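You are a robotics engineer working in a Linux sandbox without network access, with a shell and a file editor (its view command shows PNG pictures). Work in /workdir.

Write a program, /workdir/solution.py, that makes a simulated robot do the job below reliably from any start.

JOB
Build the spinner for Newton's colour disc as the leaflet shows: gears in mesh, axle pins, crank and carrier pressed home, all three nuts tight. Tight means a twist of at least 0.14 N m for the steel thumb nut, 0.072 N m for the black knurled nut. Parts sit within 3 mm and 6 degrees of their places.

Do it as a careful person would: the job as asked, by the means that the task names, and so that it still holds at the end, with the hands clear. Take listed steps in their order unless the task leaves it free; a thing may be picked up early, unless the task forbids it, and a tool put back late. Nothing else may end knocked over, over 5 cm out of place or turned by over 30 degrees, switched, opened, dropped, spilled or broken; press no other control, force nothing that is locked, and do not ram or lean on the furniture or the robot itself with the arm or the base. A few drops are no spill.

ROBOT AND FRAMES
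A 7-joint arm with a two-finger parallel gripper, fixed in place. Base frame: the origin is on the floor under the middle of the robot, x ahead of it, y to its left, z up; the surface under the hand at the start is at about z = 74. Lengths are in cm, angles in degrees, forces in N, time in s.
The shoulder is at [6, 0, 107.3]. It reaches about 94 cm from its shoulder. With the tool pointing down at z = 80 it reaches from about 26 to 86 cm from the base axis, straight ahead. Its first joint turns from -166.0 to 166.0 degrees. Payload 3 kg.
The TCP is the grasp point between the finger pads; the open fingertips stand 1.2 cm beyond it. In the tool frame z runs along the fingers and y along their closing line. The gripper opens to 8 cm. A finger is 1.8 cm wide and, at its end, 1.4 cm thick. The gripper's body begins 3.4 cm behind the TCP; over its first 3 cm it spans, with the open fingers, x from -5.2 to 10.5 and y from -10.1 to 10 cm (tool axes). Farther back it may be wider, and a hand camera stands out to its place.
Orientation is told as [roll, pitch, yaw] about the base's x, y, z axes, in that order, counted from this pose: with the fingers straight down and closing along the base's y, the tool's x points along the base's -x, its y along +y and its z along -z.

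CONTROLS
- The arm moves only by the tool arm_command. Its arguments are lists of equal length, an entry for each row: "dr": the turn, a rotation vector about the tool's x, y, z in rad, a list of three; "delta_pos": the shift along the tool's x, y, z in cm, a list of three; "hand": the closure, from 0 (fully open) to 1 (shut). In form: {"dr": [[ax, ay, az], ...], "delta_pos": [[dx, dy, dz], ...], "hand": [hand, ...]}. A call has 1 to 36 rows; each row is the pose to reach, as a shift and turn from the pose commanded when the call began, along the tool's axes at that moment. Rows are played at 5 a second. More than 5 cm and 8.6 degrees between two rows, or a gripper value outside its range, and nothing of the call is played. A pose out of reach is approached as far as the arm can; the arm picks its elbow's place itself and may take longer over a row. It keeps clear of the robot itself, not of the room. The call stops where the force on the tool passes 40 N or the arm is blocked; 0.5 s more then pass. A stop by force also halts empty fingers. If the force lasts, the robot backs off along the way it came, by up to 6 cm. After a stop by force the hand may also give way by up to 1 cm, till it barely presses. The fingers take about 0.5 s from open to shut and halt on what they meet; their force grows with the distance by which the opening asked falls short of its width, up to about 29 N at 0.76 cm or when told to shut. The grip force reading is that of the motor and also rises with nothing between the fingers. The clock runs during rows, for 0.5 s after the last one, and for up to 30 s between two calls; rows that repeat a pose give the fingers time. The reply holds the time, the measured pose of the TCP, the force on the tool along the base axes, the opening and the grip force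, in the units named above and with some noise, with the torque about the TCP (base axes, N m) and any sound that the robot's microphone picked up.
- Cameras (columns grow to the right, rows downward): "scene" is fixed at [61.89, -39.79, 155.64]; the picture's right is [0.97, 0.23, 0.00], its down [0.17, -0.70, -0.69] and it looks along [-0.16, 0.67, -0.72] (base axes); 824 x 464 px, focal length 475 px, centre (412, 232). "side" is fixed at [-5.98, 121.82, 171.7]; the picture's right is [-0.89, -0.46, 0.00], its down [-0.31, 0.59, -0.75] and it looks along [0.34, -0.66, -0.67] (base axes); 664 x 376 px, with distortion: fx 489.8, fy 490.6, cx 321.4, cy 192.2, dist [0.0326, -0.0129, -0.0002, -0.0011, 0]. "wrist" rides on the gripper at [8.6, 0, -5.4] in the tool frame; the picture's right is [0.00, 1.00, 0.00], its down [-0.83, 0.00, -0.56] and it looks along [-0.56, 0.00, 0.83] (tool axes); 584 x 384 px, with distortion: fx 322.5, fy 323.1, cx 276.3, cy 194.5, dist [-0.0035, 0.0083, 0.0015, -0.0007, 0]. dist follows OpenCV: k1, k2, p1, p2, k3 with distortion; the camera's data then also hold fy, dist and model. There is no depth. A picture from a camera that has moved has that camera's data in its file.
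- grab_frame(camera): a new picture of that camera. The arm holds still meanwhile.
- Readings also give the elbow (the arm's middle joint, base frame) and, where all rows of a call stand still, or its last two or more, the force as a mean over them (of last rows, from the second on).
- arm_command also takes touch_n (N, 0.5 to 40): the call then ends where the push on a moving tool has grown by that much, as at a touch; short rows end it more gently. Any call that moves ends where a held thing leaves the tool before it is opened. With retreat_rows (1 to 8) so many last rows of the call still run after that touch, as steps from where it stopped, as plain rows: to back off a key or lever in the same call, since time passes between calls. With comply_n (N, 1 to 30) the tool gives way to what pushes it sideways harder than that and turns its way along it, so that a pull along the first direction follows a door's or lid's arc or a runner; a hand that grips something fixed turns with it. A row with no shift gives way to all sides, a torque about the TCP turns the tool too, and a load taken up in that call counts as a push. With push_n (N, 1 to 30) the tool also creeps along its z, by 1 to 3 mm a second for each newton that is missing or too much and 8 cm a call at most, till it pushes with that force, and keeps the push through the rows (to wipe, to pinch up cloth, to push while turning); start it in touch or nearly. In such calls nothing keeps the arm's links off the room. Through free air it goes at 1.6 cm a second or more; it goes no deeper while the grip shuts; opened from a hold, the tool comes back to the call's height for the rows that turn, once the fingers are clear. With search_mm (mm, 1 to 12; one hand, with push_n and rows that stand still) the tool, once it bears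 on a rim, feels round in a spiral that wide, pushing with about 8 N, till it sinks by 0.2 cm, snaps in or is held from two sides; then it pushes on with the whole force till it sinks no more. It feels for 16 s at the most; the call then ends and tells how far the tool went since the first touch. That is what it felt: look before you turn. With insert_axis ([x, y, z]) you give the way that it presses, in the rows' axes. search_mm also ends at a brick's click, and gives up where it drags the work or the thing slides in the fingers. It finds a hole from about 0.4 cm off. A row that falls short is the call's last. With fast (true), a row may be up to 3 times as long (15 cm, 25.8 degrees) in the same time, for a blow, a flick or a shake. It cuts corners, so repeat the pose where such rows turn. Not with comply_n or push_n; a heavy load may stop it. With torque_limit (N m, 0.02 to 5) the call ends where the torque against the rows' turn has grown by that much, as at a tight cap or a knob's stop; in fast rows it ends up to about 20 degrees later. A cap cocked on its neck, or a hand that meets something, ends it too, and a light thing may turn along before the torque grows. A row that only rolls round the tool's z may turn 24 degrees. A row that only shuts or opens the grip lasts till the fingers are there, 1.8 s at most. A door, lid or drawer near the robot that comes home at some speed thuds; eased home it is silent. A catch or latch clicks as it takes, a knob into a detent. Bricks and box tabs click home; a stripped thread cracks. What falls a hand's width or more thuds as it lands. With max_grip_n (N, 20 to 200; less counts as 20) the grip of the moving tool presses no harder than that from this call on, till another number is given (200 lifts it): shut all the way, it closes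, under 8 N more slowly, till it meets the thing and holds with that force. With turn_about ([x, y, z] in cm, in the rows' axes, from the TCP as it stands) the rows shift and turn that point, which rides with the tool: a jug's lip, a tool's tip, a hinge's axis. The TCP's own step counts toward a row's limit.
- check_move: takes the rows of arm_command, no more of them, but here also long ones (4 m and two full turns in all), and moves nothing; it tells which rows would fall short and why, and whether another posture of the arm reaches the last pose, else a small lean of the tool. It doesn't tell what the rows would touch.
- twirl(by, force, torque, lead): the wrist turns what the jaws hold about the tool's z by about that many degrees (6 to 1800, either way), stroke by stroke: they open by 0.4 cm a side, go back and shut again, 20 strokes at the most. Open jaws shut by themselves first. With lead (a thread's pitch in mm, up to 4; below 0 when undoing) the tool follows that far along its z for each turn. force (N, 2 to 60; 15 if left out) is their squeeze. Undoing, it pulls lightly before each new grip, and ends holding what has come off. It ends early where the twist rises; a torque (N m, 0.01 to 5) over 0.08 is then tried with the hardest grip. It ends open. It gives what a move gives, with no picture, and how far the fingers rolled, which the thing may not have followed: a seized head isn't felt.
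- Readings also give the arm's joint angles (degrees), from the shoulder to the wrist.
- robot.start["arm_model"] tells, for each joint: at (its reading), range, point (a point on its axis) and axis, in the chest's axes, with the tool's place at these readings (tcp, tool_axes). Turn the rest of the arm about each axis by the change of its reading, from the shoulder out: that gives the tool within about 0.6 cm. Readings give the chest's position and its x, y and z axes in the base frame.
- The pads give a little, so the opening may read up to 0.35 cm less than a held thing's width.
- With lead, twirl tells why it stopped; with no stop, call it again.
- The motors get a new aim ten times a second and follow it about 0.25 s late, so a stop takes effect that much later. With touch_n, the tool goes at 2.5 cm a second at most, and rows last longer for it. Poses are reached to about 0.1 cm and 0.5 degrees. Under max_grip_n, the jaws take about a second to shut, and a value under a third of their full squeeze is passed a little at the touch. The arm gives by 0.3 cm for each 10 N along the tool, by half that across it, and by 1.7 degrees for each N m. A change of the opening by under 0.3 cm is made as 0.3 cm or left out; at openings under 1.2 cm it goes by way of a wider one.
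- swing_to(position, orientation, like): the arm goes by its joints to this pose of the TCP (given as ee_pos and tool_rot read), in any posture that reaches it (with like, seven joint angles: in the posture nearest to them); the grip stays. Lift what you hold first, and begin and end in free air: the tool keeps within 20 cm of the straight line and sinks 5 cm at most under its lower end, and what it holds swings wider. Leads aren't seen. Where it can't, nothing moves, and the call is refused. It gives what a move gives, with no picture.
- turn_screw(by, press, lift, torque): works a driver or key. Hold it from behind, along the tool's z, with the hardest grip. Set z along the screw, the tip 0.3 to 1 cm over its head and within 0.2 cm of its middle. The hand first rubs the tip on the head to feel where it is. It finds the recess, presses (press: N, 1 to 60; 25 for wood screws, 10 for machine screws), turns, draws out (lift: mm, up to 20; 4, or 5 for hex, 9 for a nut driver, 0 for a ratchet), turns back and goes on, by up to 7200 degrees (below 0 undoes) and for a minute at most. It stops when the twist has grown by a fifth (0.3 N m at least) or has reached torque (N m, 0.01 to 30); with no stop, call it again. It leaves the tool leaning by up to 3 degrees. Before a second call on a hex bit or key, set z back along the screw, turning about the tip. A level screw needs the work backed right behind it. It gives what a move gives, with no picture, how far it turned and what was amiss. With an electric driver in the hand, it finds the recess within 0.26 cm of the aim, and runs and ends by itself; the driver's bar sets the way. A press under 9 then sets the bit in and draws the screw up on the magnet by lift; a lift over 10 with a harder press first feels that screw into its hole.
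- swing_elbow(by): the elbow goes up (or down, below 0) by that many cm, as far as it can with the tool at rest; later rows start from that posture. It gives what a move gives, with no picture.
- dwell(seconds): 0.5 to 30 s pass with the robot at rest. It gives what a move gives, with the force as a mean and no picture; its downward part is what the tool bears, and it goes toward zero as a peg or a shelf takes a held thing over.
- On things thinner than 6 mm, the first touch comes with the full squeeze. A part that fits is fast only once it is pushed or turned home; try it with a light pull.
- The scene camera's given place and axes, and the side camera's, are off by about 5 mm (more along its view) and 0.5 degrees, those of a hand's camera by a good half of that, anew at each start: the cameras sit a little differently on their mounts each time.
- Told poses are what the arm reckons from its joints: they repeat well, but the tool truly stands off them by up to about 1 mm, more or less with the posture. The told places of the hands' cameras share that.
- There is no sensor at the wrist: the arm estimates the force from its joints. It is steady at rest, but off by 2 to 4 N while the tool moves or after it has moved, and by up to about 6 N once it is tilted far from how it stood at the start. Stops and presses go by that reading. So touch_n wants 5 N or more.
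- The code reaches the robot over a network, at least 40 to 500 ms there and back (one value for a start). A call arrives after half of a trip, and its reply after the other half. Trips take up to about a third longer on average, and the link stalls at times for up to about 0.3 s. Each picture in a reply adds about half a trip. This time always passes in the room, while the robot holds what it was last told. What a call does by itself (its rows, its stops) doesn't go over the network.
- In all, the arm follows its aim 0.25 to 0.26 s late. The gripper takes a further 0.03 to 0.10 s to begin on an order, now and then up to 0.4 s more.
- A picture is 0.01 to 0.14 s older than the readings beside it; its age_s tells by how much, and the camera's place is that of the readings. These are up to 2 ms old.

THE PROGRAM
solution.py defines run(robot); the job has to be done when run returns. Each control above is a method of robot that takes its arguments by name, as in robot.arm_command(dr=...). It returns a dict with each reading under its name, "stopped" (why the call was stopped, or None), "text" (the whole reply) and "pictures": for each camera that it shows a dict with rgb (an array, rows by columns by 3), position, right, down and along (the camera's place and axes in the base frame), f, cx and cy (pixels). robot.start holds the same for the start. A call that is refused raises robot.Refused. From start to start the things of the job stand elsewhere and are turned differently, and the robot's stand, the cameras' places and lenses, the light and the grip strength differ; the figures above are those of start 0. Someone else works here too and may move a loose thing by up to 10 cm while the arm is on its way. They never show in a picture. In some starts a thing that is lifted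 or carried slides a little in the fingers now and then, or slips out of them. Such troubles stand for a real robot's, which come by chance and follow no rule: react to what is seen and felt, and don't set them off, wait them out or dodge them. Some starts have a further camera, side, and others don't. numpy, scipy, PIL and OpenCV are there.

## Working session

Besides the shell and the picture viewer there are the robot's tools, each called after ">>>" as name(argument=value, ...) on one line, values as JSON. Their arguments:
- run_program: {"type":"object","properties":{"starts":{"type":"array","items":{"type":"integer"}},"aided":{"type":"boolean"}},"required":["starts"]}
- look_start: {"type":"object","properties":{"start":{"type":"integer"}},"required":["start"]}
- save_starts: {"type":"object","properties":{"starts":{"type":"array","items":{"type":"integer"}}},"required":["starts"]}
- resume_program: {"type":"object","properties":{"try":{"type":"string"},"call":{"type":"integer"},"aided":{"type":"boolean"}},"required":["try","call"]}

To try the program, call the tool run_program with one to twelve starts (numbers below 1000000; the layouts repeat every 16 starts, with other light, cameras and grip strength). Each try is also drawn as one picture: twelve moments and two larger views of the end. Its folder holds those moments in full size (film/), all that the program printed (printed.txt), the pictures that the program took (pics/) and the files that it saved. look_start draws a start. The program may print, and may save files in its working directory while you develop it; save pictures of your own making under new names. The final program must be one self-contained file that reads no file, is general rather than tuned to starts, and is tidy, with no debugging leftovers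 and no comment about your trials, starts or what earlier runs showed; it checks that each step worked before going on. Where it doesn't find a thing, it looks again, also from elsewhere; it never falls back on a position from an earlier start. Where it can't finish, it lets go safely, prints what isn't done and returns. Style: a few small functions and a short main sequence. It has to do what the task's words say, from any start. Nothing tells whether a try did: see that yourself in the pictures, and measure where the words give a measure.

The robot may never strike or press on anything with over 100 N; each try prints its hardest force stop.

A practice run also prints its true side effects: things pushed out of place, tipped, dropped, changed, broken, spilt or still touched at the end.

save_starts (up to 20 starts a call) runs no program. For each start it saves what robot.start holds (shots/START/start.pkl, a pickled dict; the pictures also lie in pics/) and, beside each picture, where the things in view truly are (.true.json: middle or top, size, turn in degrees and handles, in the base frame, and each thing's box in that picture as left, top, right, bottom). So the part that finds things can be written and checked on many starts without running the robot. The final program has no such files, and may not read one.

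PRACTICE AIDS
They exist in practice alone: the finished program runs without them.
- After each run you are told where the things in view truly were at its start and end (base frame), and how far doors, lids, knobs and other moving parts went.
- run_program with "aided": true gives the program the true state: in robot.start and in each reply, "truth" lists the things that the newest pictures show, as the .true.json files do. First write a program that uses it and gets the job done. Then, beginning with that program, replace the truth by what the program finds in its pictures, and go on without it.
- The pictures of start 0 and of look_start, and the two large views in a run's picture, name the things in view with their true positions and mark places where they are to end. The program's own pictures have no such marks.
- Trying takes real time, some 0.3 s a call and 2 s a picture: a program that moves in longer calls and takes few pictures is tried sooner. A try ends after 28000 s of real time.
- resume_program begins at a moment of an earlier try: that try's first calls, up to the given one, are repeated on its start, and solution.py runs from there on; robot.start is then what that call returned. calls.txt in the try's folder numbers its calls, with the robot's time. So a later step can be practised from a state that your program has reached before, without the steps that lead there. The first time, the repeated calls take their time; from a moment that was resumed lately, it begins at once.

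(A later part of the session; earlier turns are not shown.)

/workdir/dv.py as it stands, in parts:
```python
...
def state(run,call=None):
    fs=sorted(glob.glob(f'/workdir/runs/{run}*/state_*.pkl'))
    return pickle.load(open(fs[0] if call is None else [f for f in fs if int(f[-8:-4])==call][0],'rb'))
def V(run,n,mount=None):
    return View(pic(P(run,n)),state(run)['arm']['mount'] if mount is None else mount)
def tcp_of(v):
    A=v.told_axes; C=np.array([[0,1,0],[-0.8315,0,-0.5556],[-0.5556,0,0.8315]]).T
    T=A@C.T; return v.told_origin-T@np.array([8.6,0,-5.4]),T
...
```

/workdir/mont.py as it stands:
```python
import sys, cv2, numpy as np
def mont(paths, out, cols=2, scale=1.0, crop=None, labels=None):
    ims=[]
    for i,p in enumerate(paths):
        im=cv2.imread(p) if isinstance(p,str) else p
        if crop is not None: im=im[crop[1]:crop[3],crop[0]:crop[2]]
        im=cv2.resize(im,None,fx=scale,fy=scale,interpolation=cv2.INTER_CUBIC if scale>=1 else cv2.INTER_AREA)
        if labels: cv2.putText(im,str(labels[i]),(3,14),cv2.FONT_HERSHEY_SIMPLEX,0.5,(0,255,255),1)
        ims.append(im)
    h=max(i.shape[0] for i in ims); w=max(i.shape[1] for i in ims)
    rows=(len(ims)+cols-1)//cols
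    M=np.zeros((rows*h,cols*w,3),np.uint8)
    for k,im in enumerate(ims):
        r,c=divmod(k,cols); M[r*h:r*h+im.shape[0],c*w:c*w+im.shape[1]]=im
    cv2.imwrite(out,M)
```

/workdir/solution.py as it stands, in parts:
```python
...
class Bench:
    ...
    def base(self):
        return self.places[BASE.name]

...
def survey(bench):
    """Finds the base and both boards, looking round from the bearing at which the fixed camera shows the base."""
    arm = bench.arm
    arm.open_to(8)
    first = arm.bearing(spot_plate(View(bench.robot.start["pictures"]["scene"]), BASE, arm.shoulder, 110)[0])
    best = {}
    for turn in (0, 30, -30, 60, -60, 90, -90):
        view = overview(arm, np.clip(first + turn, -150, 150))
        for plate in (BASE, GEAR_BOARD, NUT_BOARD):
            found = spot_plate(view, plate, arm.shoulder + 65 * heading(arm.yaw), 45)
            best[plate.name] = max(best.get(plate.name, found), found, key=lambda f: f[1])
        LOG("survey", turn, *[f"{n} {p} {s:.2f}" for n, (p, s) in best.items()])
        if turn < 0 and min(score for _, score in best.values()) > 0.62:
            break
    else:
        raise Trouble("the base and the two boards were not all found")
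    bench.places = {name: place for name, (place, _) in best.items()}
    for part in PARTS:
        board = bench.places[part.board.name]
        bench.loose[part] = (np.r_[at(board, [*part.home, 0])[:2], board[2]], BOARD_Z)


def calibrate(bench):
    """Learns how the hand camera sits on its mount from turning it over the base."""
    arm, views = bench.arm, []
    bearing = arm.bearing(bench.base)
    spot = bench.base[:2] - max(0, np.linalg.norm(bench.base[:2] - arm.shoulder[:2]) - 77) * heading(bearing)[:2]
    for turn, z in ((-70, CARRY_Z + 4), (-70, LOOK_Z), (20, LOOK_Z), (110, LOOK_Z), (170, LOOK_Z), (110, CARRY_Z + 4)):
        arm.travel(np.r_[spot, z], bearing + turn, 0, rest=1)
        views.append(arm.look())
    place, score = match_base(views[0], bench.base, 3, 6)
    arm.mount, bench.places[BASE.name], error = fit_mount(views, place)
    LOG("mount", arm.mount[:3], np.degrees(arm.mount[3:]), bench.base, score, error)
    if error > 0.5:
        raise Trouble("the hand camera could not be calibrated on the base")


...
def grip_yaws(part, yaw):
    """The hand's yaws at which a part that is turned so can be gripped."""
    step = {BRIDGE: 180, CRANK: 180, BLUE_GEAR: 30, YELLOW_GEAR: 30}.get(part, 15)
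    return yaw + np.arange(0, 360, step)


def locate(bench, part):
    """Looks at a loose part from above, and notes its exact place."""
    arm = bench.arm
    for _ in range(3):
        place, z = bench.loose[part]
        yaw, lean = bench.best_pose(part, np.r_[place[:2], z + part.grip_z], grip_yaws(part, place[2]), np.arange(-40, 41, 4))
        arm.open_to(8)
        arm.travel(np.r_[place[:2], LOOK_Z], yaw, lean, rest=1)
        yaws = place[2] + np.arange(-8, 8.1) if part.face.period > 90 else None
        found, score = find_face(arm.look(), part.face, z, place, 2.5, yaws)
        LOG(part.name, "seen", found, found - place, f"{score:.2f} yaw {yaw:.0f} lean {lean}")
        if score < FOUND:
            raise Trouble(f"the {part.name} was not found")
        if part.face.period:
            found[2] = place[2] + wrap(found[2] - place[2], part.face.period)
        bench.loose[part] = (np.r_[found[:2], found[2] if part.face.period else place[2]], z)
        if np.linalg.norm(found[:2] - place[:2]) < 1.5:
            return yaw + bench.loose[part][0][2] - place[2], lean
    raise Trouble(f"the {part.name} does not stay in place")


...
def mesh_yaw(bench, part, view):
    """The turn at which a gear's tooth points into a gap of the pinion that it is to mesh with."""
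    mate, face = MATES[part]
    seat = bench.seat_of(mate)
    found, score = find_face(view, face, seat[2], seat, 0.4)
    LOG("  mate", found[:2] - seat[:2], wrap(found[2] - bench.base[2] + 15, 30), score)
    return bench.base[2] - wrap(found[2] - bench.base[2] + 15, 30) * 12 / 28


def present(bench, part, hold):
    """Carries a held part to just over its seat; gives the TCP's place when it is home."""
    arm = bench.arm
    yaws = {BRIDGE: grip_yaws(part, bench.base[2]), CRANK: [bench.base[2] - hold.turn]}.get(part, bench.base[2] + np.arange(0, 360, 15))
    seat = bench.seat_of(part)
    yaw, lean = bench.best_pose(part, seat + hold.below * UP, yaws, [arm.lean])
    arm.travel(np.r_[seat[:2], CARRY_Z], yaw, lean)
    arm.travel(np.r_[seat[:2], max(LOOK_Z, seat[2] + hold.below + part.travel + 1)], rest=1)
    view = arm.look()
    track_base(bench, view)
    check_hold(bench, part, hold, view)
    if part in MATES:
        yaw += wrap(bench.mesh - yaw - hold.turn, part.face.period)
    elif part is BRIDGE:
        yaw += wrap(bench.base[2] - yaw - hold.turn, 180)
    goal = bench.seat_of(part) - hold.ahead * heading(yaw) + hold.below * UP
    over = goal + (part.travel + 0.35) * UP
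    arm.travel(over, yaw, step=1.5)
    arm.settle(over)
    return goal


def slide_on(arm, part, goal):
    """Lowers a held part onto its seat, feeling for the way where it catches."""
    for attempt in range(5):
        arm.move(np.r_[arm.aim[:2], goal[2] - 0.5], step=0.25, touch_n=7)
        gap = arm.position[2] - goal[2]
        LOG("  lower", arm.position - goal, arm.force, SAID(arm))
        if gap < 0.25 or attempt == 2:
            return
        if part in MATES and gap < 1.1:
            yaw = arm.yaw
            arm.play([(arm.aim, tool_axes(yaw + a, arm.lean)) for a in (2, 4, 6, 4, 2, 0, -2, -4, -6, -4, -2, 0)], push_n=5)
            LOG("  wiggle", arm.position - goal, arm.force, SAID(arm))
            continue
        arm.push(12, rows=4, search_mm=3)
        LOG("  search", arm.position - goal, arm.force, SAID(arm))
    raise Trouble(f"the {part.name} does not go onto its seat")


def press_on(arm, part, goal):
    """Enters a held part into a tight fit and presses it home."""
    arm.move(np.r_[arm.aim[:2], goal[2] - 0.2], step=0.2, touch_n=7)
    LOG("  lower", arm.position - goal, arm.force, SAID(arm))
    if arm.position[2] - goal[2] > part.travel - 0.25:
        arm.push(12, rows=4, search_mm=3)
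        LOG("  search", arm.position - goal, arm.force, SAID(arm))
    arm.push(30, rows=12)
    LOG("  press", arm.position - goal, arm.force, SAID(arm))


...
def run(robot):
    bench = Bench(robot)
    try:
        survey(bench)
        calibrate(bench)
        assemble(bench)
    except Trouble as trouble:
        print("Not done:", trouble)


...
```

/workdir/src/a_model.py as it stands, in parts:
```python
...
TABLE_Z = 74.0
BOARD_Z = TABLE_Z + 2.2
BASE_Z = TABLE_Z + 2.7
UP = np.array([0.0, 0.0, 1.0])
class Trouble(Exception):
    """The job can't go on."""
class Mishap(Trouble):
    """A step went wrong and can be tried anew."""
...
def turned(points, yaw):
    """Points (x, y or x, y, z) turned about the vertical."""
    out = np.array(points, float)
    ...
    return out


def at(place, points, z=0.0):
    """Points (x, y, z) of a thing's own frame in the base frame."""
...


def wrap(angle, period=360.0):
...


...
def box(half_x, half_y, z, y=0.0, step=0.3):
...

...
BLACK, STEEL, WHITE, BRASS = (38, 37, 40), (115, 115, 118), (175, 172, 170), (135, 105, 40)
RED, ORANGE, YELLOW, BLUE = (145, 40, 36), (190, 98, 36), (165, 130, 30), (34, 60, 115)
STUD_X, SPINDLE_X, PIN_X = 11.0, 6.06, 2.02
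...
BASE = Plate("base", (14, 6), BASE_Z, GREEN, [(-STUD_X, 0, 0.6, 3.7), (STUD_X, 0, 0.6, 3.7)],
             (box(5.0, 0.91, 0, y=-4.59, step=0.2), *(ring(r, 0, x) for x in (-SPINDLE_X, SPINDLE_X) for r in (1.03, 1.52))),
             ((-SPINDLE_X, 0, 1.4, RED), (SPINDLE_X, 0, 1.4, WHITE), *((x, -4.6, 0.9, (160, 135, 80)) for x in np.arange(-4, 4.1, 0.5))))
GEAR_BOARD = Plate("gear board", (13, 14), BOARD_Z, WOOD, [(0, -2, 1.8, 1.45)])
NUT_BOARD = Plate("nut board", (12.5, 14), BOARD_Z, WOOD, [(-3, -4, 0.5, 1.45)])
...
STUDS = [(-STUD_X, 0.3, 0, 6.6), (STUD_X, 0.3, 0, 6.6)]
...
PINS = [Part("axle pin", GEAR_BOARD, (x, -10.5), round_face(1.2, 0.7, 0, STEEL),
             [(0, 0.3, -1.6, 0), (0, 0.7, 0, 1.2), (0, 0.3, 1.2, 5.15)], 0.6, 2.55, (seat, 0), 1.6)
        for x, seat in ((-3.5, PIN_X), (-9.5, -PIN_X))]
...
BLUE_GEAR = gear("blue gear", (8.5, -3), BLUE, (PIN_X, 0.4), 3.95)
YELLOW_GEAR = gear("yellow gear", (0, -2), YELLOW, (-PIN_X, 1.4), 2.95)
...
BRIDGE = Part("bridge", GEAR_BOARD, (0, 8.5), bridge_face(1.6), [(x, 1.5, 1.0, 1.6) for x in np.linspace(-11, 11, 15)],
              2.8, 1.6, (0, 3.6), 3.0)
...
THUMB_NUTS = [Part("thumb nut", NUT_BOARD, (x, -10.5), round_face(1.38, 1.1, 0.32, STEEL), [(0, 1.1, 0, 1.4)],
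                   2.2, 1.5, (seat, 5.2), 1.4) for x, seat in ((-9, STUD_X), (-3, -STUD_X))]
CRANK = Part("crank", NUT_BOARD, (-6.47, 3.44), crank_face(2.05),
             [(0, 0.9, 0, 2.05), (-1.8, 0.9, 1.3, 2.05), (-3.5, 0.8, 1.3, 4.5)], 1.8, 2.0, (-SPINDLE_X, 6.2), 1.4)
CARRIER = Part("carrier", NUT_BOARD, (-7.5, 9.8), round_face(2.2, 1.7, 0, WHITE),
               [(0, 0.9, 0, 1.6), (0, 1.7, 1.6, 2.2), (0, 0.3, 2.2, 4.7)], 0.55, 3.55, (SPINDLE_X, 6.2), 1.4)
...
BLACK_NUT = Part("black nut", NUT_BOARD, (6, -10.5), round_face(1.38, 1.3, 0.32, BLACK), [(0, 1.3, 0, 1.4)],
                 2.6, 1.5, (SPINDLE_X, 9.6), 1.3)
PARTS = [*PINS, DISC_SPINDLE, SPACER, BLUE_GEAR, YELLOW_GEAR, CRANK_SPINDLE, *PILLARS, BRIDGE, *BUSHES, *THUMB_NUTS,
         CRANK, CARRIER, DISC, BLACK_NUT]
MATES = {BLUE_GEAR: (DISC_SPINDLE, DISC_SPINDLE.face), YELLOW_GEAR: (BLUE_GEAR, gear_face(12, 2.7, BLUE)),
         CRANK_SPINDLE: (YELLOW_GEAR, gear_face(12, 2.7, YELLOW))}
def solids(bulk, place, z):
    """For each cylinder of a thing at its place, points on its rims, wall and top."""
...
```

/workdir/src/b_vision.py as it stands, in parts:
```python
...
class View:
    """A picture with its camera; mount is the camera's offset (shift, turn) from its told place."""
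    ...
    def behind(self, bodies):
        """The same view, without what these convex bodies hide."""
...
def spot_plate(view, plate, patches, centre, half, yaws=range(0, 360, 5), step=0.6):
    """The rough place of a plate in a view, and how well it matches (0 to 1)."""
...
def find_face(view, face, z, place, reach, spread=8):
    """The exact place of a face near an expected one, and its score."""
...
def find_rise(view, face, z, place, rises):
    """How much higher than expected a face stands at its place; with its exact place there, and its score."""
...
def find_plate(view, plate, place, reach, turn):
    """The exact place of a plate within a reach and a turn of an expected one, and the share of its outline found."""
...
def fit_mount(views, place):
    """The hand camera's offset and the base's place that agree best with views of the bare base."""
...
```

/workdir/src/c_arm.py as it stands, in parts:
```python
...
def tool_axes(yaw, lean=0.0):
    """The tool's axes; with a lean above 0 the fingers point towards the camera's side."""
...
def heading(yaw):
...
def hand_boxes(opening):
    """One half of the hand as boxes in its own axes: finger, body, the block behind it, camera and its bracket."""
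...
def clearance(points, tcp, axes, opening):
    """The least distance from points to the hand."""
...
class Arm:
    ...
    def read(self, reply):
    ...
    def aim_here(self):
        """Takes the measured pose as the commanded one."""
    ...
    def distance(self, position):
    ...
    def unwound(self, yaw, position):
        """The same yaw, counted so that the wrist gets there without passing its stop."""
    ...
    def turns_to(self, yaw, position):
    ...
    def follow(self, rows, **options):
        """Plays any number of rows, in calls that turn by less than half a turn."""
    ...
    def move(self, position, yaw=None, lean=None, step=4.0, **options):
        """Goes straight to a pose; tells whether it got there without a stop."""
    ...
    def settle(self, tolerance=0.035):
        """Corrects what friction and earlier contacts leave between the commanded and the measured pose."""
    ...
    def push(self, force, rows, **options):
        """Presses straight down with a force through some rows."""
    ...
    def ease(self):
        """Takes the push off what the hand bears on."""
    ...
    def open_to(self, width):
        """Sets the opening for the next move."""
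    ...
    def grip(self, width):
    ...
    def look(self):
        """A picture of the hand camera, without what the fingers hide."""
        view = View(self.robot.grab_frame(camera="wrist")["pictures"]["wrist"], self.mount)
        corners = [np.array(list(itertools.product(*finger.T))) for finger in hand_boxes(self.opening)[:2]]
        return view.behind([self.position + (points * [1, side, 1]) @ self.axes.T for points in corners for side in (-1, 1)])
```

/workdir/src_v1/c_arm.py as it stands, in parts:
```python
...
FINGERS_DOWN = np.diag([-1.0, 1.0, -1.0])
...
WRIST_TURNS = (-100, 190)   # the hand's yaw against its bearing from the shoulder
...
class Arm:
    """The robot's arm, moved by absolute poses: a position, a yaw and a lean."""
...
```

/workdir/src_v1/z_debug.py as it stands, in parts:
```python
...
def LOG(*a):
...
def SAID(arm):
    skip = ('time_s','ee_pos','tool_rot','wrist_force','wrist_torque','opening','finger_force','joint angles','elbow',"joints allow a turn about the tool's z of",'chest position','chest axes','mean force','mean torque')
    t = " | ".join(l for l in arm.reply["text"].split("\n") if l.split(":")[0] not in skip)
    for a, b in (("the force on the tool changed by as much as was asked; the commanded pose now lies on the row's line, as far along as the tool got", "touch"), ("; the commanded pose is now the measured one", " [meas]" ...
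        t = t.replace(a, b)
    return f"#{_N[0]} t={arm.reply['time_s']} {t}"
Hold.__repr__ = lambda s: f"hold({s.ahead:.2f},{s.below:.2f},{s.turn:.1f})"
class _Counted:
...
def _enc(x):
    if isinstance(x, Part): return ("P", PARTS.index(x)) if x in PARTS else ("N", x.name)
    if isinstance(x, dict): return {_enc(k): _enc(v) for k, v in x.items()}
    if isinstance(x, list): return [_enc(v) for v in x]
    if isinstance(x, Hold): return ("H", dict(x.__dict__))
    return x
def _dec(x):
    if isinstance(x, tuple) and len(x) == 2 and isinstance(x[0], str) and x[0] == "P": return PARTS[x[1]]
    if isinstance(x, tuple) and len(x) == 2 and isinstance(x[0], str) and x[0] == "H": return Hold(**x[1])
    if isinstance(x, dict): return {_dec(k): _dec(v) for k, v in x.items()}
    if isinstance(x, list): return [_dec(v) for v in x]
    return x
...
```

View /workdir/v/m.png

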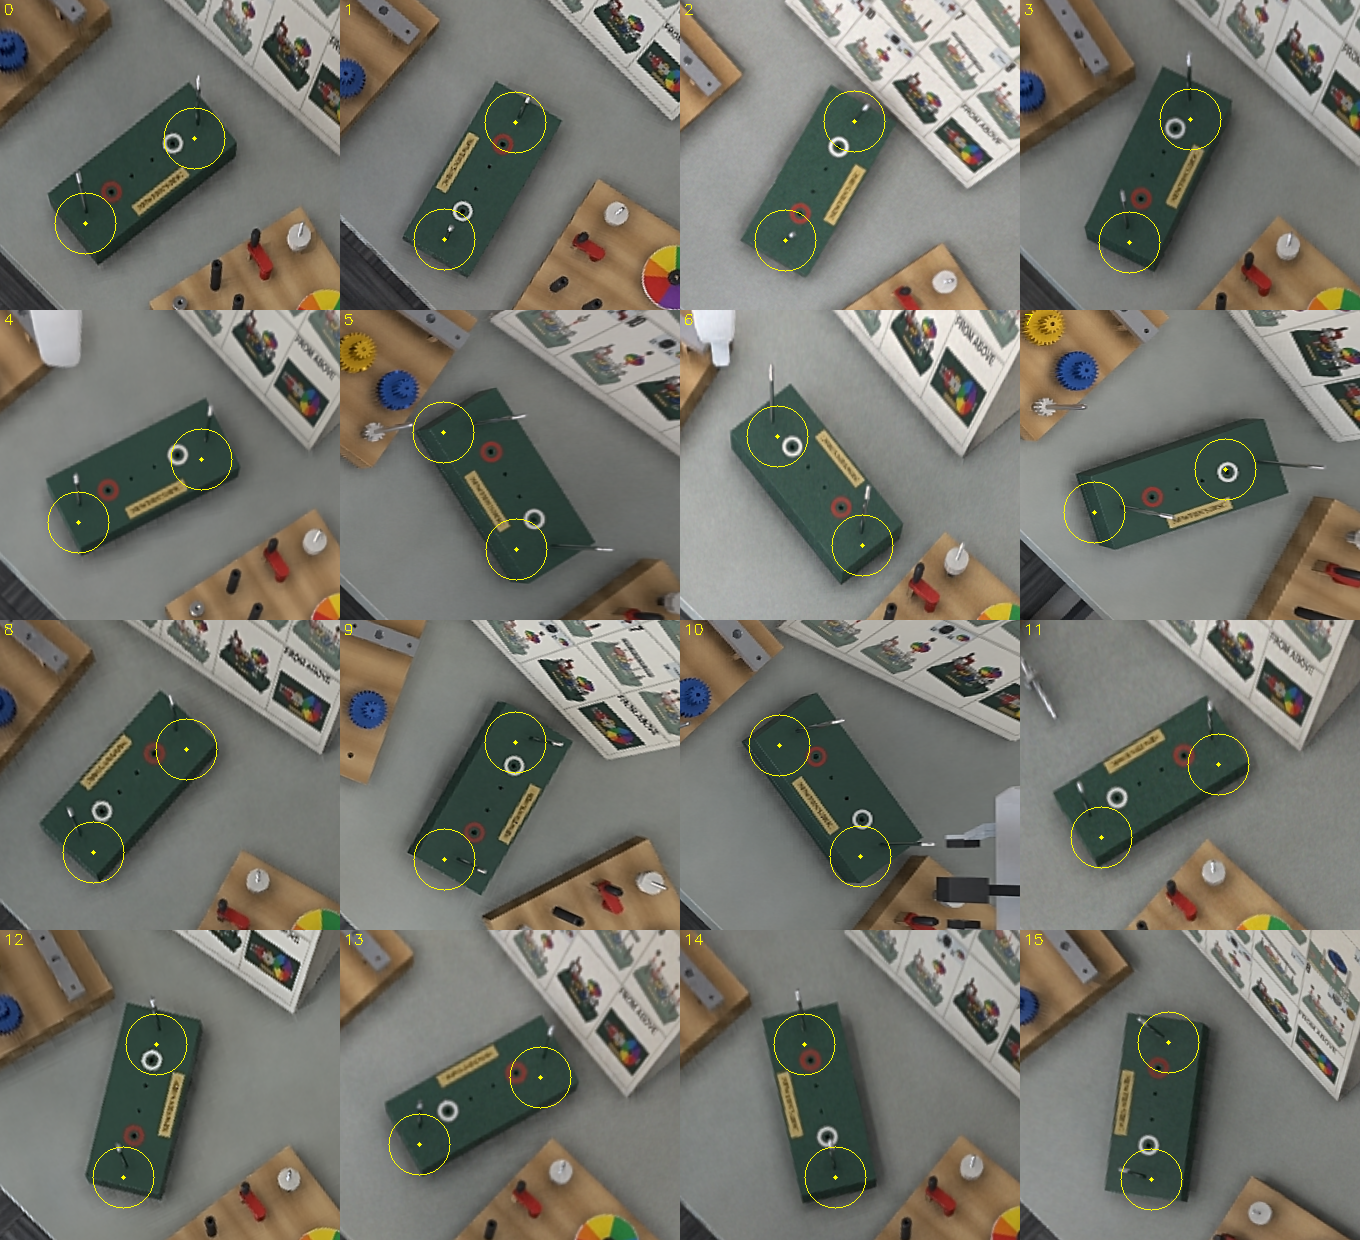

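```bash
cd /workdir && cat > src/d_job.py <<'E'


# ---------------------------------------------------------------- knowing where things are

LOOK_Z = TABLE_Z + 15.5     # the empty hand clears everything here
CARRY_Z = TABLE_Z + 20.0    # and here a held part does
FOUND = 0.36                # the score from which a face counts as seen
TRACKED = 0.45              # the share of a plate's outline from which it counts as seen


class Bench:
    """What is known of the bench: the places of the plates and where each part is."""

    def __init__(self, robot):
        self.robot, self.arm = robot, Arm(robot)
        self.places = {}    # of the plates
        self.slid = {}      # how far the robot has slid each plate
        self.strays = {}    # place and height of the parts that are neither at home nor fitted
        self.fitted = []
        self.aside = 0.0    # how far to the left of the TCP the fingers meet

    def spot(self, plate, x, y):
        return np.r_[at(self.places[plate], [x, y, 0])[:2], self.places[plate][2]]

    def seat_of(self, part):
        return self.spot(BASE, part.seat[0], 0), BASE_Z + part.seat[1]

    def where(self, part):
        if part in self.fitted:
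            return self.seat_of(part)
        return self.strays.get(part) or (self.spot(part.board, *part.home), BOARD_Z)

    def bodies(self, without=None):
        """The studs and the parts, as points on their cylinders."""
        found = solids(STUDS, self.places[BASE], BASE_Z)
        return found + [body for part in PARTS if part is not without for body in solids(part.bulk, *self.where(part))]

    def patches(self, plate):
        """What a plate looks like from above, with the parts that are on it."""
        patches = list(plate.patches)
        for part in PARTS:
            if part in self.fitted and plate is BASE or part not in [*self.fitted, *self.strays] and plate is part.board:
                x, y = (part.seat[0], 0) if plate is BASE else part.home
                patches += [(x + dx, y, radius, MOTLEY if radius > 4 else part.face.colour) for dx, radius, _, _ in part.bulk]
        return patches

    def best_yaw(self, tcp, yaws, opening, without=None):
        """Of these yaws, the one that leaves the hand the most room at a point without much turning."""
        arm, points = self.arm, np.vstack(self.bodies(without))
        points = np.vstack([points[np.linalg.norm(points - tcp, axis=1) < 16], tcp + 50 * UP])

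        def merit(yaw):
            room = clearance(points, tcp, tool_axes(yaw), opening)
            turn = arm.unwound(yaw, tcp) - arm.bearing(tcp) - np.mean(WRIST_TURNS)
            return 40 * min(room, 0.5) + 4 * min(room, 1.3) - abs(turn) / 100
        return max((yaw for yaw in yaws if arm.turns_to(yaw, tcp)), key=merit)


def overview(arm, bearing, distance=64):
    """A picture from high up of the table round a spot."""
    arm.open_to(8)
    arm.hop(np.r_[arm.shoulder[:2] + np.clip(distance - 22, 36, 60) * heading(bearing)[:2], TABLE_Z + 36], bearing, 0)
    return arm.look()


def survey(bench):
    """Finds the base and both boards, looking round from the bearing at which the fixed camera shows the base."""
    arm, best = bench.arm, {plate: (None, 0.0, None) for plate in PLATES}
    scene = View(bench.robot.start["pictures"]["scene"])
    first = arm.bearing(spot_plate(scene, BASE, BASE.patches, arm.shoulder, 110)[0])
    for turn in (30, 0, -30, -60, 60, 90, -90):
        view = overview(arm, np.clip(first + turn, -150, 150))
        for plate in PLATES:
            place, score = spot_plate(view, plate, bench.patches(plate), arm.shoulder + 65 * heading(arm.yaw), 45)
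            if score > best[plate][1]:
                best[plate] = (place, score, view)
        LOG("survey", turn, *[f"{n.name} {p} {s:.2f}" for n, (p, s, _) in best.items()])
        apart = min(np.linalg.norm((best[a][0] - best[b][0])[:2]) for a, b in itertools.combinations(PLATES, 2))
        if turn < 0 and apart > 15 and min(score for _, score, _ in best.values()) > 0.55:
            break
    else:
        raise Trouble("the base and the two boards were not all found")
    bench.places = {plate: find_plate(view, plate, place, 2, 5)[0] for plate, (place, _, view) in best.items()}
    LOG("places", *bench.places.values())


def calibrate(bench):
    """Learns how the hand camera sits on its mount from turning it over the base."""
    arm = bench.arm
    for _ in range(3):
        views, bearing = [], arm.bearing(bench.places[BASE])
        spot = arm.shoulder[:2] + min(arm.distance(bench.places[BASE]), REACH - 3) * heading(bearing)[:2]
        for turn, z in ((-70, CARRY_Z + 4), (-70, LOOK_Z), (20, LOOK_Z), (110, LOOK_Z), (170, LOOK_Z), (110, CARRY_Z + 4)):
            arm.hop(np.r_[spot, z], bearing + turn, 0)
            views.append(arm.look())
        mount, place, error = fit_mount(views, find_plate(views[0], BASE, bench.places[BASE], 3, 6)[0])
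        shares = [find_plate(view, BASE, place, 0, 0)[1] for view in views]
        LOG("mount", mount[:3], np.degrees(mount[3:]), place, error, np.array(shares))
        if error < 0.4 and min(shares) > TRACKED:
            arm.mount, bench.places[BASE] = mount, place
            return
        seek_plate(bench, BASE)
    raise Trouble("the hand camera could not be calibrated on the base")


def track(bench, plate, view):
    """Brings a plate's place up to date from a view; tells whether it is still about there."""
    view = view.behind(bench.bodies())
    for reach in (0, 2):
        place, share = find_plate(view, plate, bench.places[plate], reach, 3)
        LOG("   ", plate.name, place - bench.places[plate], f"{share:.2f} of {view.share(plate.face.outline, place, plate.z):.2f}", "WIDE" * (reach > 0))
        if share > TRACKED + 0.1 * (reach == 0):
            bench.places[plate] = place
            return True
    return False


def seek_plate(bench, plate):
    """Finds a plate that has been moved."""
    arm, old = bench.arm, bench.places[plate]
    for turn in (0, 15, -15):
        view = overview(arm, arm.bearing(old) + turn, arm.distance(old))
        place, score = spot_plate(view, plate, bench.patches(plate), old, 34, old[2] + np.arange(-44, 45, 4))
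        bench.places[plate] = place
        bench.places[plate], share = find_plate(view.behind(bench.bodies()), plate, place, 3, 5)
        LOG("  SEEK", plate.name, bench.places[plate], bench.places[plate] - old, score, share)
        if share > TRACKED:
            return
    raise Trouble(f"the {plate.name} was not found again")


# ---------------------------------------------------------------- sliding the base and the boards

def outline_gap(plate, place, other, other_place):
    """The distance between two plates; 0 where they overlap."""
    rim = at(place, box(*plate.half, 0, step=1.0)[:, :3])[:, :2] - other_place[:2]
    return np.linalg.norm(np.maximum(abs(turned(rim, -other_place[2])) - other.half, 0), axis=1).min()


def slide(bench, plate, way):
    """Slides a plate over the table by its nearest stud or peg."""
    arm = bench.arm
    x, y, width, z = min(plate.handles, key=lambda handle: arm.distance(bench.spot(plate, *handle[:2])))
    tcp = np.r_[bench.spot(plate, x, y)[:2], plate.z + z]
    yaw = bench.best_yaw(tcp, np.degrees(np.arctan2(way[1], way[0])) + np.arange(0, 360, 30), width + 2)
    arm.open_to(8)
    arm.hop(np.r_[tcp[:2], LOOK_Z], yaw, 0)
    if not track(bench, plate, arm.look()):
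        return seek_plate(bench, plate)
    tcp[:2] = bench.spot(plate, x, y)[:2]
    take(arm, tcp, width, 2.0)
    moved = arm.move(tcp + [*way, 0], step=0.7)
    LOG("  slid", plate.name, way, arm.position - tcp, arm.force, arm.opening, SAID(arm))
    way = (arm.position - tcp)[:2]
    bench.places[plate] = bench.places[plate] + [*way, 0]
    bench.slid[plate] = bench.slid.get(plate, 0) + way
    release(arm, width + 2)
    seek_plate(bench, plate)


def bring_near(bench, plate, spots):
    """Slides a plate by the shortest free way until these spots (x, y) on it are within reach."""
    arm = bench.arm

    def farthest(way):
        return max(arm.distance(bench.spot(plate, *spot)[:2] + way) for spot in spots)

    def free(way):
        return all(outline_gap(plate, bench.places[plate] + [*(way * part), 0], other, bench.places[other]) > 0.8 * part
                   for other in PLATES if other is not plate for part in (0.5, 1))
    for _ in range(4):
        if farthest(0) <= REACH:
            return
        inward = arm.bearing(bench.places[plate]) + 180
        ways = (length * heading(inward + turn)[:2] for length in np.arange(1.5, 22, 0.5) for turn in (0, 15, -15, 30, -30, 45, -45, 60, -60))
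        way = next((way for way in ways if farthest(way) < REACH - 1 and free(way)), None)
        if way is None:
            break
        slide(bench, plate, way)
    raise Trouble(f"the {plate.name} could not be brought within reach")


def put_back(bench):
    for plate in (GEAR_BOARD, NUT_BOARD):
        for _ in range(3):
            if np.linalg.norm(bench.slid.get(plate, 0)) > 3:
                slide(bench, plate, -bench.slid[plate])


# ---------------------------------------------------------------- handling a part

@dataclass
class Hold:
    """How a part sits in the fingers: ahead of the TCP and to its left, below it, and turned against the hand."""
    offset: np.ndarray
    below: float
    turn: float


def take(arm, tcp, width, slack=1.2):
    """Comes down round a thing of a known width and grips it."""
    arm.open_to(width + slack)
    arm.hop(tcp + 4.5 * UP)
    if not arm.move(tcp, step=0.5, touch_n=10):
        LOG("  BUMP", arm.position - tcp, arm.force, SAID(arm))
        raise Mishap("the hand met something on its way down")
    arm.settle(0.06)
    arm.grip(0)
    if abs(arm.opening - width + 0.1) > 0.3:
        LOG("  MISS", arm.opening, SAID(arm))
        raise Mishap("the fingers missed their hold")


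def release(arm, width):
    """Opens the fingers and draws them up."""
    arm.ease()
    arm.grip(width)
    arm.move(arm.aim + 3 * UP, step=1.5)
    arm.open_to(8)
    arm.hop(np.r_[arm.aim[:2], max(LOOK_Z, arm.aim[2] + 6)])


def grip_yaws(part, yaw):
    """The hand's yaws at which a part that is turned so can be gripped."""
    return yaw + np.arange(0, 360, {BRIDGE: 180, CRANK: 180, BLUE_GEAR: 30, YELLOW_GEAR: 30}.get(part, 15))


def locate(bench, part):
    """Looks at a loose part from above; gives its exact place and height, and the hand's yaw for it."""
    arm = bench.arm
    for _ in range(3):
        at_home = part not in bench.strays
        if at_home and arm.distance(bench.where(part)[0]) > REACH:
            bring_near(bench, part.board, [p.home for p in PARTS if p.board is part.board and p not in bench.fitted])
        place, z = bench.where(part)
        yaw = bench.best_yaw(np.r_[place[:2], z + part.grip_z], grip_yaws(part, place[2]), part.width + 1.2, part)
        arm.open_to(8)
        arm.hop(np.r_[place[:2], max(LOOK_Z, z + 11)], yaw, 0)
        view = arm.look()
        if not at_home or track(bench, part.board, view):
            found, score = find_face(view, part.face, z, bench.where(part)[0], 1.2)
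            LOG(" ", part.name, "seen", found - bench.where(part)[0], f"{score:.2f} yaw {arm.yaw - arm.bearing(place):.0f}")
            if score > FOUND:
                return found, z, yaw + (found[2] - place[2] if part.face.period else 0)
        seek_plate(bench, part.board)
    raise Trouble(f"the {part.name} was not found")


def pick(bench, part):
    arm = bench.arm
    place, z, yaw = locate(bench, part)
    tcp = np.r_[place[:2], z + part.grip_z] - bench.aside * heading(yaw + 90)
    arm.yaw_to = yaw
    arm.move(np.r_[tcp[:2], arm.aim[2]], yaw)
    take(arm, tcp, part.width)
    hold = Hold(np.array([(place[:2] - arm.position[:2]) @ heading(yaw)[:2], bench.aside]), arm.position[2] - z, place[2] - yaw)
    LOG("  grip", arm.opening, arm.force, hold)
    if not arm.move(tcp + 2.2 * UP, step=0.6):
        raise Mishap("the part could not be lifted: " + arm.reply["stopped"])
    return hold


def held_at(arm, hold):
    """The place and height of a held part."""
    yaw = arm.reply["tool_rot"][2]
    return np.r_[arm.position[:2] + turned(hold.offset, yaw), yaw + hold.turn], arm.position[2] - hold.below


def check_hold(bench, part, hold, view):
    """Sees how a part sits in the fingers by now; tells whether it could be made out."""
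    arm = bench.arm
    place, z = held_at(arm, hold)
    rise, found, score = find_rise(view, part.face, z, place, np.arange(-2.6, 0.25, 0.1))
    shift = turned(found[:2] - place[:2], -arm.yaw)
    LOG("  in hand", shift + hold.offset * [0, 1], f"rise {rise:.1f} turn {found[2] - place[2] if part.face.period else 0:.2f} score {score:.2f} open {arm.opening}")
    if score < FOUND or part in PINS:
        return False
    hold.below -= rise
    hold.offset[1] += shift[1]
    hold.turn += found[2] - place[2] if part.face.period else 0
    bench.aside += (hold.offset[1] - bench.aside) / 2
    return True


def mesh_yaw(bench, part):
    """The turn at which a gear's tooth points into a gap of the pinion that it is to mesh with."""
    mate, face = MATES[part]
    seat, z = bench.seat_of(mate)
    bench.arm.hop(np.r_[seat[:2], LOOK_Z])
    found, score = find_face(bench.arm.look(), face, z, seat, 0.4)
    LOG("  mate", found[:2] - seat[:2], wrap(found[2] - seat[2] + 15, 30), score)
    return -wrap(found[2] - seat[2] + 15, 30) * 12 / 28


def present(bench, part, hold, mesh):
    """Carries a held part to just over its seat; gives the TCP's place when it is home."""
    arm = bench.arm
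    for _ in range(3):
        seat, z = bench.seat_of(part)
        yaws = [seat[2] - hold.turn] if part is CRANK and arm.turns_to(seat[2] - hold.turn, seat) else grip_yaws(part, seat[2])
        if part in (*THUMB_NUTS, BLACK_NUT):
            yaws = [arm.bearing(seat) + WRIST_TURNS[1] - 1]
        yaw = bench.best_yaw(np.r_[seat[:2], z + hold.below], yaws, part.width + 1.2, part)
        arm.hop(np.r_[seat[:2], max(LOOK_Z, z + hold.below + part.travel + 3)], yaw, 0, CARRY_Z)
        view = arm.look()
        seen = check_hold(bench, part, hold, view)
        if track(bench, BASE, view.behind(solids(part.bulk, *held_at(arm, hold)))):
            break
        seek_plate(bench, BASE)
    seat, z = bench.seat_of(part)
    if part in MATES or part is BRIDGE:
        yaw += wrap(seat[2] + mesh - yaw - hold.turn, part.face.period)
    goal = np.r_[seat[:2] - turned(hold.offset, yaw), z + hold.below]
    arm.move(np.r_[goal[:2], arm.aim[2]], yaw)
    if arm.move(goal + (part.travel + (0.4 if seen else 1.5)) * UP, step=0.5, touch_n=8):
        arm.settle()
    return goal


def lower(arm, goal):
    """Lowers the hand until it bears on something; gives how far it then is above the goal."""
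    arm.move(np.r_[arm.aim[:2], goal[2] - 0.5], step=0.25, touch_n=7)
    LOG("  lower", arm.position - goal, arm.force, SAID(arm))
    return arm.position[2] - goal[2]


def feel_round(arm):
    arm.push(12, [arm.pose] * 4, search_mm=3)
    LOG("  search", arm.force, SAID(arm))


def wiggle(arm, angle):
    arm.push(6, [arm.pose + [0, 0, 0, angle * np.sin(a), 0] for a in np.linspace(0, 2 * np.pi, 17)])
    LOG("  wiggle", arm.force, SAID(arm))


def slide_on(arm, part, goal):
    """Lowers a held part onto its seat, feeling for the way where it catches."""
    for attempt in range(4):
        gap = lower(arm, goal)
        if gap < 0.3:
            return True
        if part in MATES and gap < 1.2 or part is BRIDGE and attempt % 2:
            wiggle(arm, 1.5 if part is BRIDGE else 7)
        else:
            feel_round(arm)
    return lower(arm, goal) < part.travel - 0.6


def press_on(arm, part, goal):
    """Enters a held part into a tight fit and presses it home."""
    if lower(arm, goal) > part.travel - 0.25:
        feel_round(arm)
    arm.push(30, [arm.pose] * 12)
    LOG("  press", arm.position - goal, arm.force, SAID(arm))
    return True


def stroke(arm, part, push, **options):
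    """Turns a held nut as far as the wrist goes, and takes a new hold; tells whether it ran freely."""
    bearing = arm.bearing(arm.aim)
    turns = np.arange(arm.yaw - 23.9, bearing + WRIST_TURNS[0] - 1, -23.9)
    free = arm.push(push, [arm.pose] * 2 + [np.r_[arm.aim, yaw, 0] for yaw in turns], **options)
    LOG("  stroke", arm.position[2] - BASE_Z, arm.force, arm.reply["wrist_torque"], arm.opening, SAID(arm))
    arm.ease()
    arm.grip(part.width + 0.8)
    arm.follow([np.r_[arm.aim, yaw, 0] for yaw in np.linspace(arm.yaw, bearing + WRIST_TURNS[1] - 1, 14)[1:]])
    arm.grip(0)
    return free


def screw_on(arm, part, goal):
    lower(arm, goal)
    for _ in range(7):
        if not stroke(arm, part, 5, torque_limit=0.15):
            break
    for _ in range(4):
        arm.read(arm.robot.twirl(by=900, force=25, torque=0.2, lead=2.0))
        LOG("  twirl", arm.position - goal, arm.force, SAID(arm))
        arm.aim_here()
        if arm.reply["stopped"]:
            break
    arm.lean = 0
    return True


def inspect(bench, part):
    view = bench.arm.look()
    bench.fitted.append(part)
    track(bench, BASE, view)
    seat, z = bench.seat_of(part)
    rise, found, score = find_rise(view, part.face, z, seat, np.arange(-0.3, part.travel + 0.3, 0.1))
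    LOG("  seated", turned(found[:2] - seat[:2], -bench.arm.yaw), f"rise {rise:.1f} score {score:.2f}")


def fit(bench, part):
    mesh = mesh_yaw(bench, part) if part in MATES else 0
    hold = pick(bench, part)
    goal = present(bench, part, hold, mesh)
    join = press_on if part in (*PINS, CRANK, CARRIER) else screw_on if part in (*THUMB_NUTS, BLACK_NUT) else slide_on
    if not join(bench.arm, part, goal):
        raise Trouble(f"the {part.name} does not go on")
    release(bench.arm, part.width + 1.2)
    inspect(bench, part)


def assemble(bench):
    for part in PARTS:
        if part not in bench.fitted:
            bring_near(bench, BASE, [(-STUD_X, 0), (STUD_X, 0)])
            fit(bench, part)
    put_back(bench)


def run(robot):
    bench = Bench(robot)
    try:
        survey(bench)
        calibrate(bench)
        assemble(bench)
    except Trouble as trouble:
        print("Not done:", trouble)
E
sed -i 's/^RED, ORANGE, YELLOW, BLUE = (145, 40, 36), (190, 98, 36), (165, 130, 30), (34, 60, 115)/RED, ORANGE, YELLOW, BLUE, MOTLEY = (145, 40, 36), (190, 98, 36), (165, 130, 30), (34, 60, 115), (90, 80, 90)/' src/a_model.py
sed -i '/arm.yaw_to = yaw/d' src/d_job.py
python3 - <<'E'
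p='/workdir/src/z_debug.py'; s=open(p).read()
s=s.replace('''    if isinstance(x, dict): return {_enc(k)''','''    if isinstance(x, Plate): return ("L", PLATES.index(x))
    if isinstance(x, dict): return {_enc(k)''')
s=s.replace('''    if isinstance(x, dict): return {_dec(k)''','''    if isinstance(x, tuple) and len(x) == 2 and isinstance(x[0], str) and x[0] == "L": return PLATES[x[1]]
    if isinstance(x, dict): return {_dec(k)''')
s=s.replace('f"hold({s.ahead:.2f},','f"hold({s.offset},')
open(p,'w').write(s)
E
cat > t3.py <<'E'
# offline: tracking + in-hand + inspect on the pictures of run 011
from dv import *
import time
class FA: pass
def view_of(run,n,opening,mount):
    v=V(run,n,mount); t,T=tcp_of(v)
    corners=[np.array(list(itertools.product(*f.T))) for f in hand_boxes(opening)[:2]]
    return v.behind([t+(p*[1,s,1])@T.T for p in corners for s in (-1,1)]),t,T
b=Bench.__new__(Bench); b.strays={}; b.fitted=PARTS[:4]; b.aside=0
mount=state('011')['arm']['mount']
pres=[174,203,236,268,297,325,354,386,422,454,482,506,537,561]; insp=[183,215,248,285,311,337,373,408,440,468,493,523,547,579]; loc=[160,187,223,250,287,315,339,375,410,442,470,496,525,549]
turn=[-150,-150,-150,0,0,180,0,0,0,0,180,0,0,0]
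for k,part in enumerate(PARTS[4:]):
    b.places={BASE:np.array([50.68,39.6,27.15]),GEAR_BOARD:np.array([21.6,62.6,309.]),NUT_BOARD:np.array([72.93,16.5,304.])}
    print('==',part.name); t0=time.time()
    v,t,T=view_of('011',loc[k],8,mount); track(b,part.board,v); pl,z=b.where(part); f,s=find_face(v,part.face,z,pl,1.2); print('   seen',f-pl,round(s,2), ' empty:',round(find_face(v,part.face,z,pl+[*(3.5*T[:2,0]),0],1.2)[1],2))
    v,t,T=view_of('011',pres[k],part.width-0.1,mount); yaw=Rotation.from_matrix(T@FINGERS_DOWN).as_euler('xyz',degrees=True)[2]
    pl=np.r_[t[:2],yaw+turn[k]]; gz={'pillar':4,'thumb nut':1.6,'black nut':1.6}.get(part.name,part.grip_z)
    r,f,s=find_rise(v,part.face,t[2]-gz,pl,np.arange(-2.6,0.25,0.1)); print('   hand',round(r,1),turned(f[:2]-t[:2],-yaw),round(f[2]-pl[2],1),round(s,2))
    track(b,BASE,v.behind(solids(part.bulk,pl,t[2]-gz+r)))
    b.fitted.append(part); b.places[BASE]=np.array([50.68,39.6,27.15])
    v,t,T=view_of('011',insp[k],8,mount); track(b,BASE,v); seat,z=b.seat_of(part); yaw=Rotation.from_matrix(T@FINGERS_DOWN).as_euler('xyz',degrees=True)[2]
    r,f,s=find_rise(v,part.face,z,seat,np.arange(-0.3,part.travel+0.3,0.1)); print('   seat',round(r,1),turned(f[:2]-seat[:2],-yaw),round(s,2),f'{time.time()-t0:.1f}s')
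E
python3 t3.py
```

```text
== blue gear
    gear board [-0.16 -0.04 -0.12] 0.96 of 0.78 
   seen [-0.01 -0.    0.11] 0.69  empty: 0.07
   hand -0.7 [-0.09  0.02] -0.2 0.59
    base [-0.02  0.01  0.  ] 0.97 of 0.40 
    base [-0.01 -0.01 -0.04] 1.00 of 0.62 
   seat -0.2 [ 0.14 -0.03] 0.54 6.6s
== yellow gear
    gear board [-0.26 -0.08 -0.47] 0.94 of 0.51 
   seen [0.01 0.04 0.49] 0.68  empty: 0.13
   hand -0.3 [0.02 0.  ] -0.3 0.38
    base [ 0.01  0.01 -0.1 ] 1.00 of 0.53 
    base [ 0.   -0.01 -0.02] 1.00 of 0.64 
   seat -0.1 [-0.01  0.08] 0.79 7.2s
== crank spindle
    gear board [-0.29 -0.11 -0.44] 0.99 of 0.35 
   seen [0.   0.03 0.37] 0.52  empty: 0.07
   hand -1.7 [0.06 0.01] 0.6 0.52
    base [-0.01 -0.01  0.01] 0.99 of 0.59 
    base [ 0.02  0.01 -0.03] 1.00 of 0.46 
   seat -0.1 [0.04 0.06] 0.68 5.1s
== pillar
    nut board [-0.07 -0.01 -0.65] 0.98 of 0.47 
   seen [-0.05  0.01 -0.  ] 0.89  empty: 0.17
   hand -0.1 [0.04 0.01] -0.0 0.86
    base [-0.02 -0.01  0.32] 0.65 of 0.17 
    base [-0.01 -0.02  0.25] 0.76 of 0.16 
   seat -0.1 [ 0.05 -0.  ] 0.35 0.7s
== pillar
    nut board [-0.1  -0.06 -0.52] 0.75 of 0.43 
   seen [-0.04  0.06  0.  ] 0.86  empty: 0.18
   hand -0.2 [0.06 0.01] 0.0 0.88
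    base [ 0.02 -0.   -0.01] 1.00 of 0.42 
    base [ 0.06 -0.01 -0.01] 1.00 of 0.52 
   seat -0.2 [ 0.01 -0.01] 0.25 0.9s
== bridge
    gear board [-0.29 -0.12 -0.45] 0.93 of 0.44 
   seen [0.07 0.12 0.56] 0.86  empty: 0.63
   hand -0.2 [ 0.07 -0.  ] -0.1 0.61
    base [-0.01 -0.01  0.01] 0.99 of 0.23 
    base [-0.02 -0.02  0.03] 0.99 of 0.36 
   seat 0.1 [-0.06  0.08] 0.78 55.0s
== bush
    nut board [-0.05 -0.08 -0.34] 0.69 of 0.55 
   seen [-0.05  0.06 -0.  ] 0.84  empty: 0.05
   hand -0.1 [0.05 0.02] 0.0 0.78
    base [0.01 0.01 0.07] 0.99 of 0.28 
    base [-0.01 -0.01  0.06] 0.99 of 0.28 
   seat 0.0 [-0.02  0.12] 0.49 0.9s
== bush
    nut board [-0.1   0.02 -0.76] 0.76 of 0.43 
   seen [ 0.01 -0.   -0.  ] 0.8  empty: 0.05
   hand -0.1 [0.01 0.02] 0.0 0.72
    base [ 0.04 -0.03 -0.01] 0.97 of 0.30 
    base [-0.   -0.01 -0.01] 1.00 of 0.39 
   seat -0.1 [ 0.04 -0.04] 0.5 0.6s
== thumb nut
    nut board [-0.06 -0.07 -0.64] 0.99 of 0.42 
   seen [-0.04  0.   -0.01] 0.86  empty: 0.05
   hand -0.1 [-0.02  0.01] -0.0 0.71
    base [-0.03  0.01  0.22] 0.70 of 0.15 
    base [-0.01 -0.    0.13] 0.63 of 0.13 
   seat 0.1 [-0.1   0.04] 0.68 0.5s
== thumb nut
    nut board [-0.05 -0.06 -0.61] 0.79 of 0.71 
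   seen [-0.06  0.02 -0.03] 0.84  empty: 0.04
   hand -0.1 [-0.05  0.01] -0.0 0.73
    base [ 0.06  0.01 -0.07] 1.00 of 0.23 
    base [-0.07 -0.07  0.14] 0.99 of 0.45 
   seat 0.1 [-0.08  0.02] 0.73 0.5s
== crank
    nut board [-0.05 -0.05 -0.65] 0.78 of 0.48 
   seen [0.13 0.02 0.33] 0.84  empty: 0.32
   hand -2.2 [0.01 0.  ] 0.6 0.98
    base [-0.09 -0.06  0.04] 0.98 of 0.27 
    base [-0.07 -0.07  0.04] 0.99 of 0.27 
   seat 0.2 [-0.09 -0.01] 0.84 4.4s
== carrier
    nut board [-0.1  -0.03 -0.6 ] 0.99 of 0.34 
   seen [ 0.19  0.18 -0.  ] 0.86  empty: 0.03
   hand -0.8 [-0.06  0.01] 0.4 0.75
    base [-0.12 -0.04  0.21] 0.96 of 0.26 
    base [-0.11 -0.04  0.25] 0.99 of 0.25 
   seat 0.2 [-0.06  0.06] 0.7 0.7s
== colour disc
    nut board [-0.13  0.01 -0.58] 0.82 of 0.47 
   seen [0.08 0.03 0.04] 0.82  empty: 0.03
   hand -0.1 [ 0.1  -0.04] -0.0 0.78
    base [-0.1  -0.06  0.29] 0.97 of 0.22 
    base [-0.1  -0.06  0.3 ] 0.96 of 0.19 
   seat -0.1 [ 0.02 -0.02] 0.81 2.3s
== black nut
    nut board [-0.02 -0.03 -0.51] 0.81 of 0.89 
   seen [-0.07  0.04  0.02] 0.89  empty: 0.03
   hand 0.0 [-0.13 -0.01] -0.0 0.65
    base [-0.12 -0.06  0.32] 0.94 of 0.19 
    base [-0.1  -0.04  0.09] 0.75 of 0.23 
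   seat 0.3 [ 0.04 -0.02] 0.69 0.5s
```

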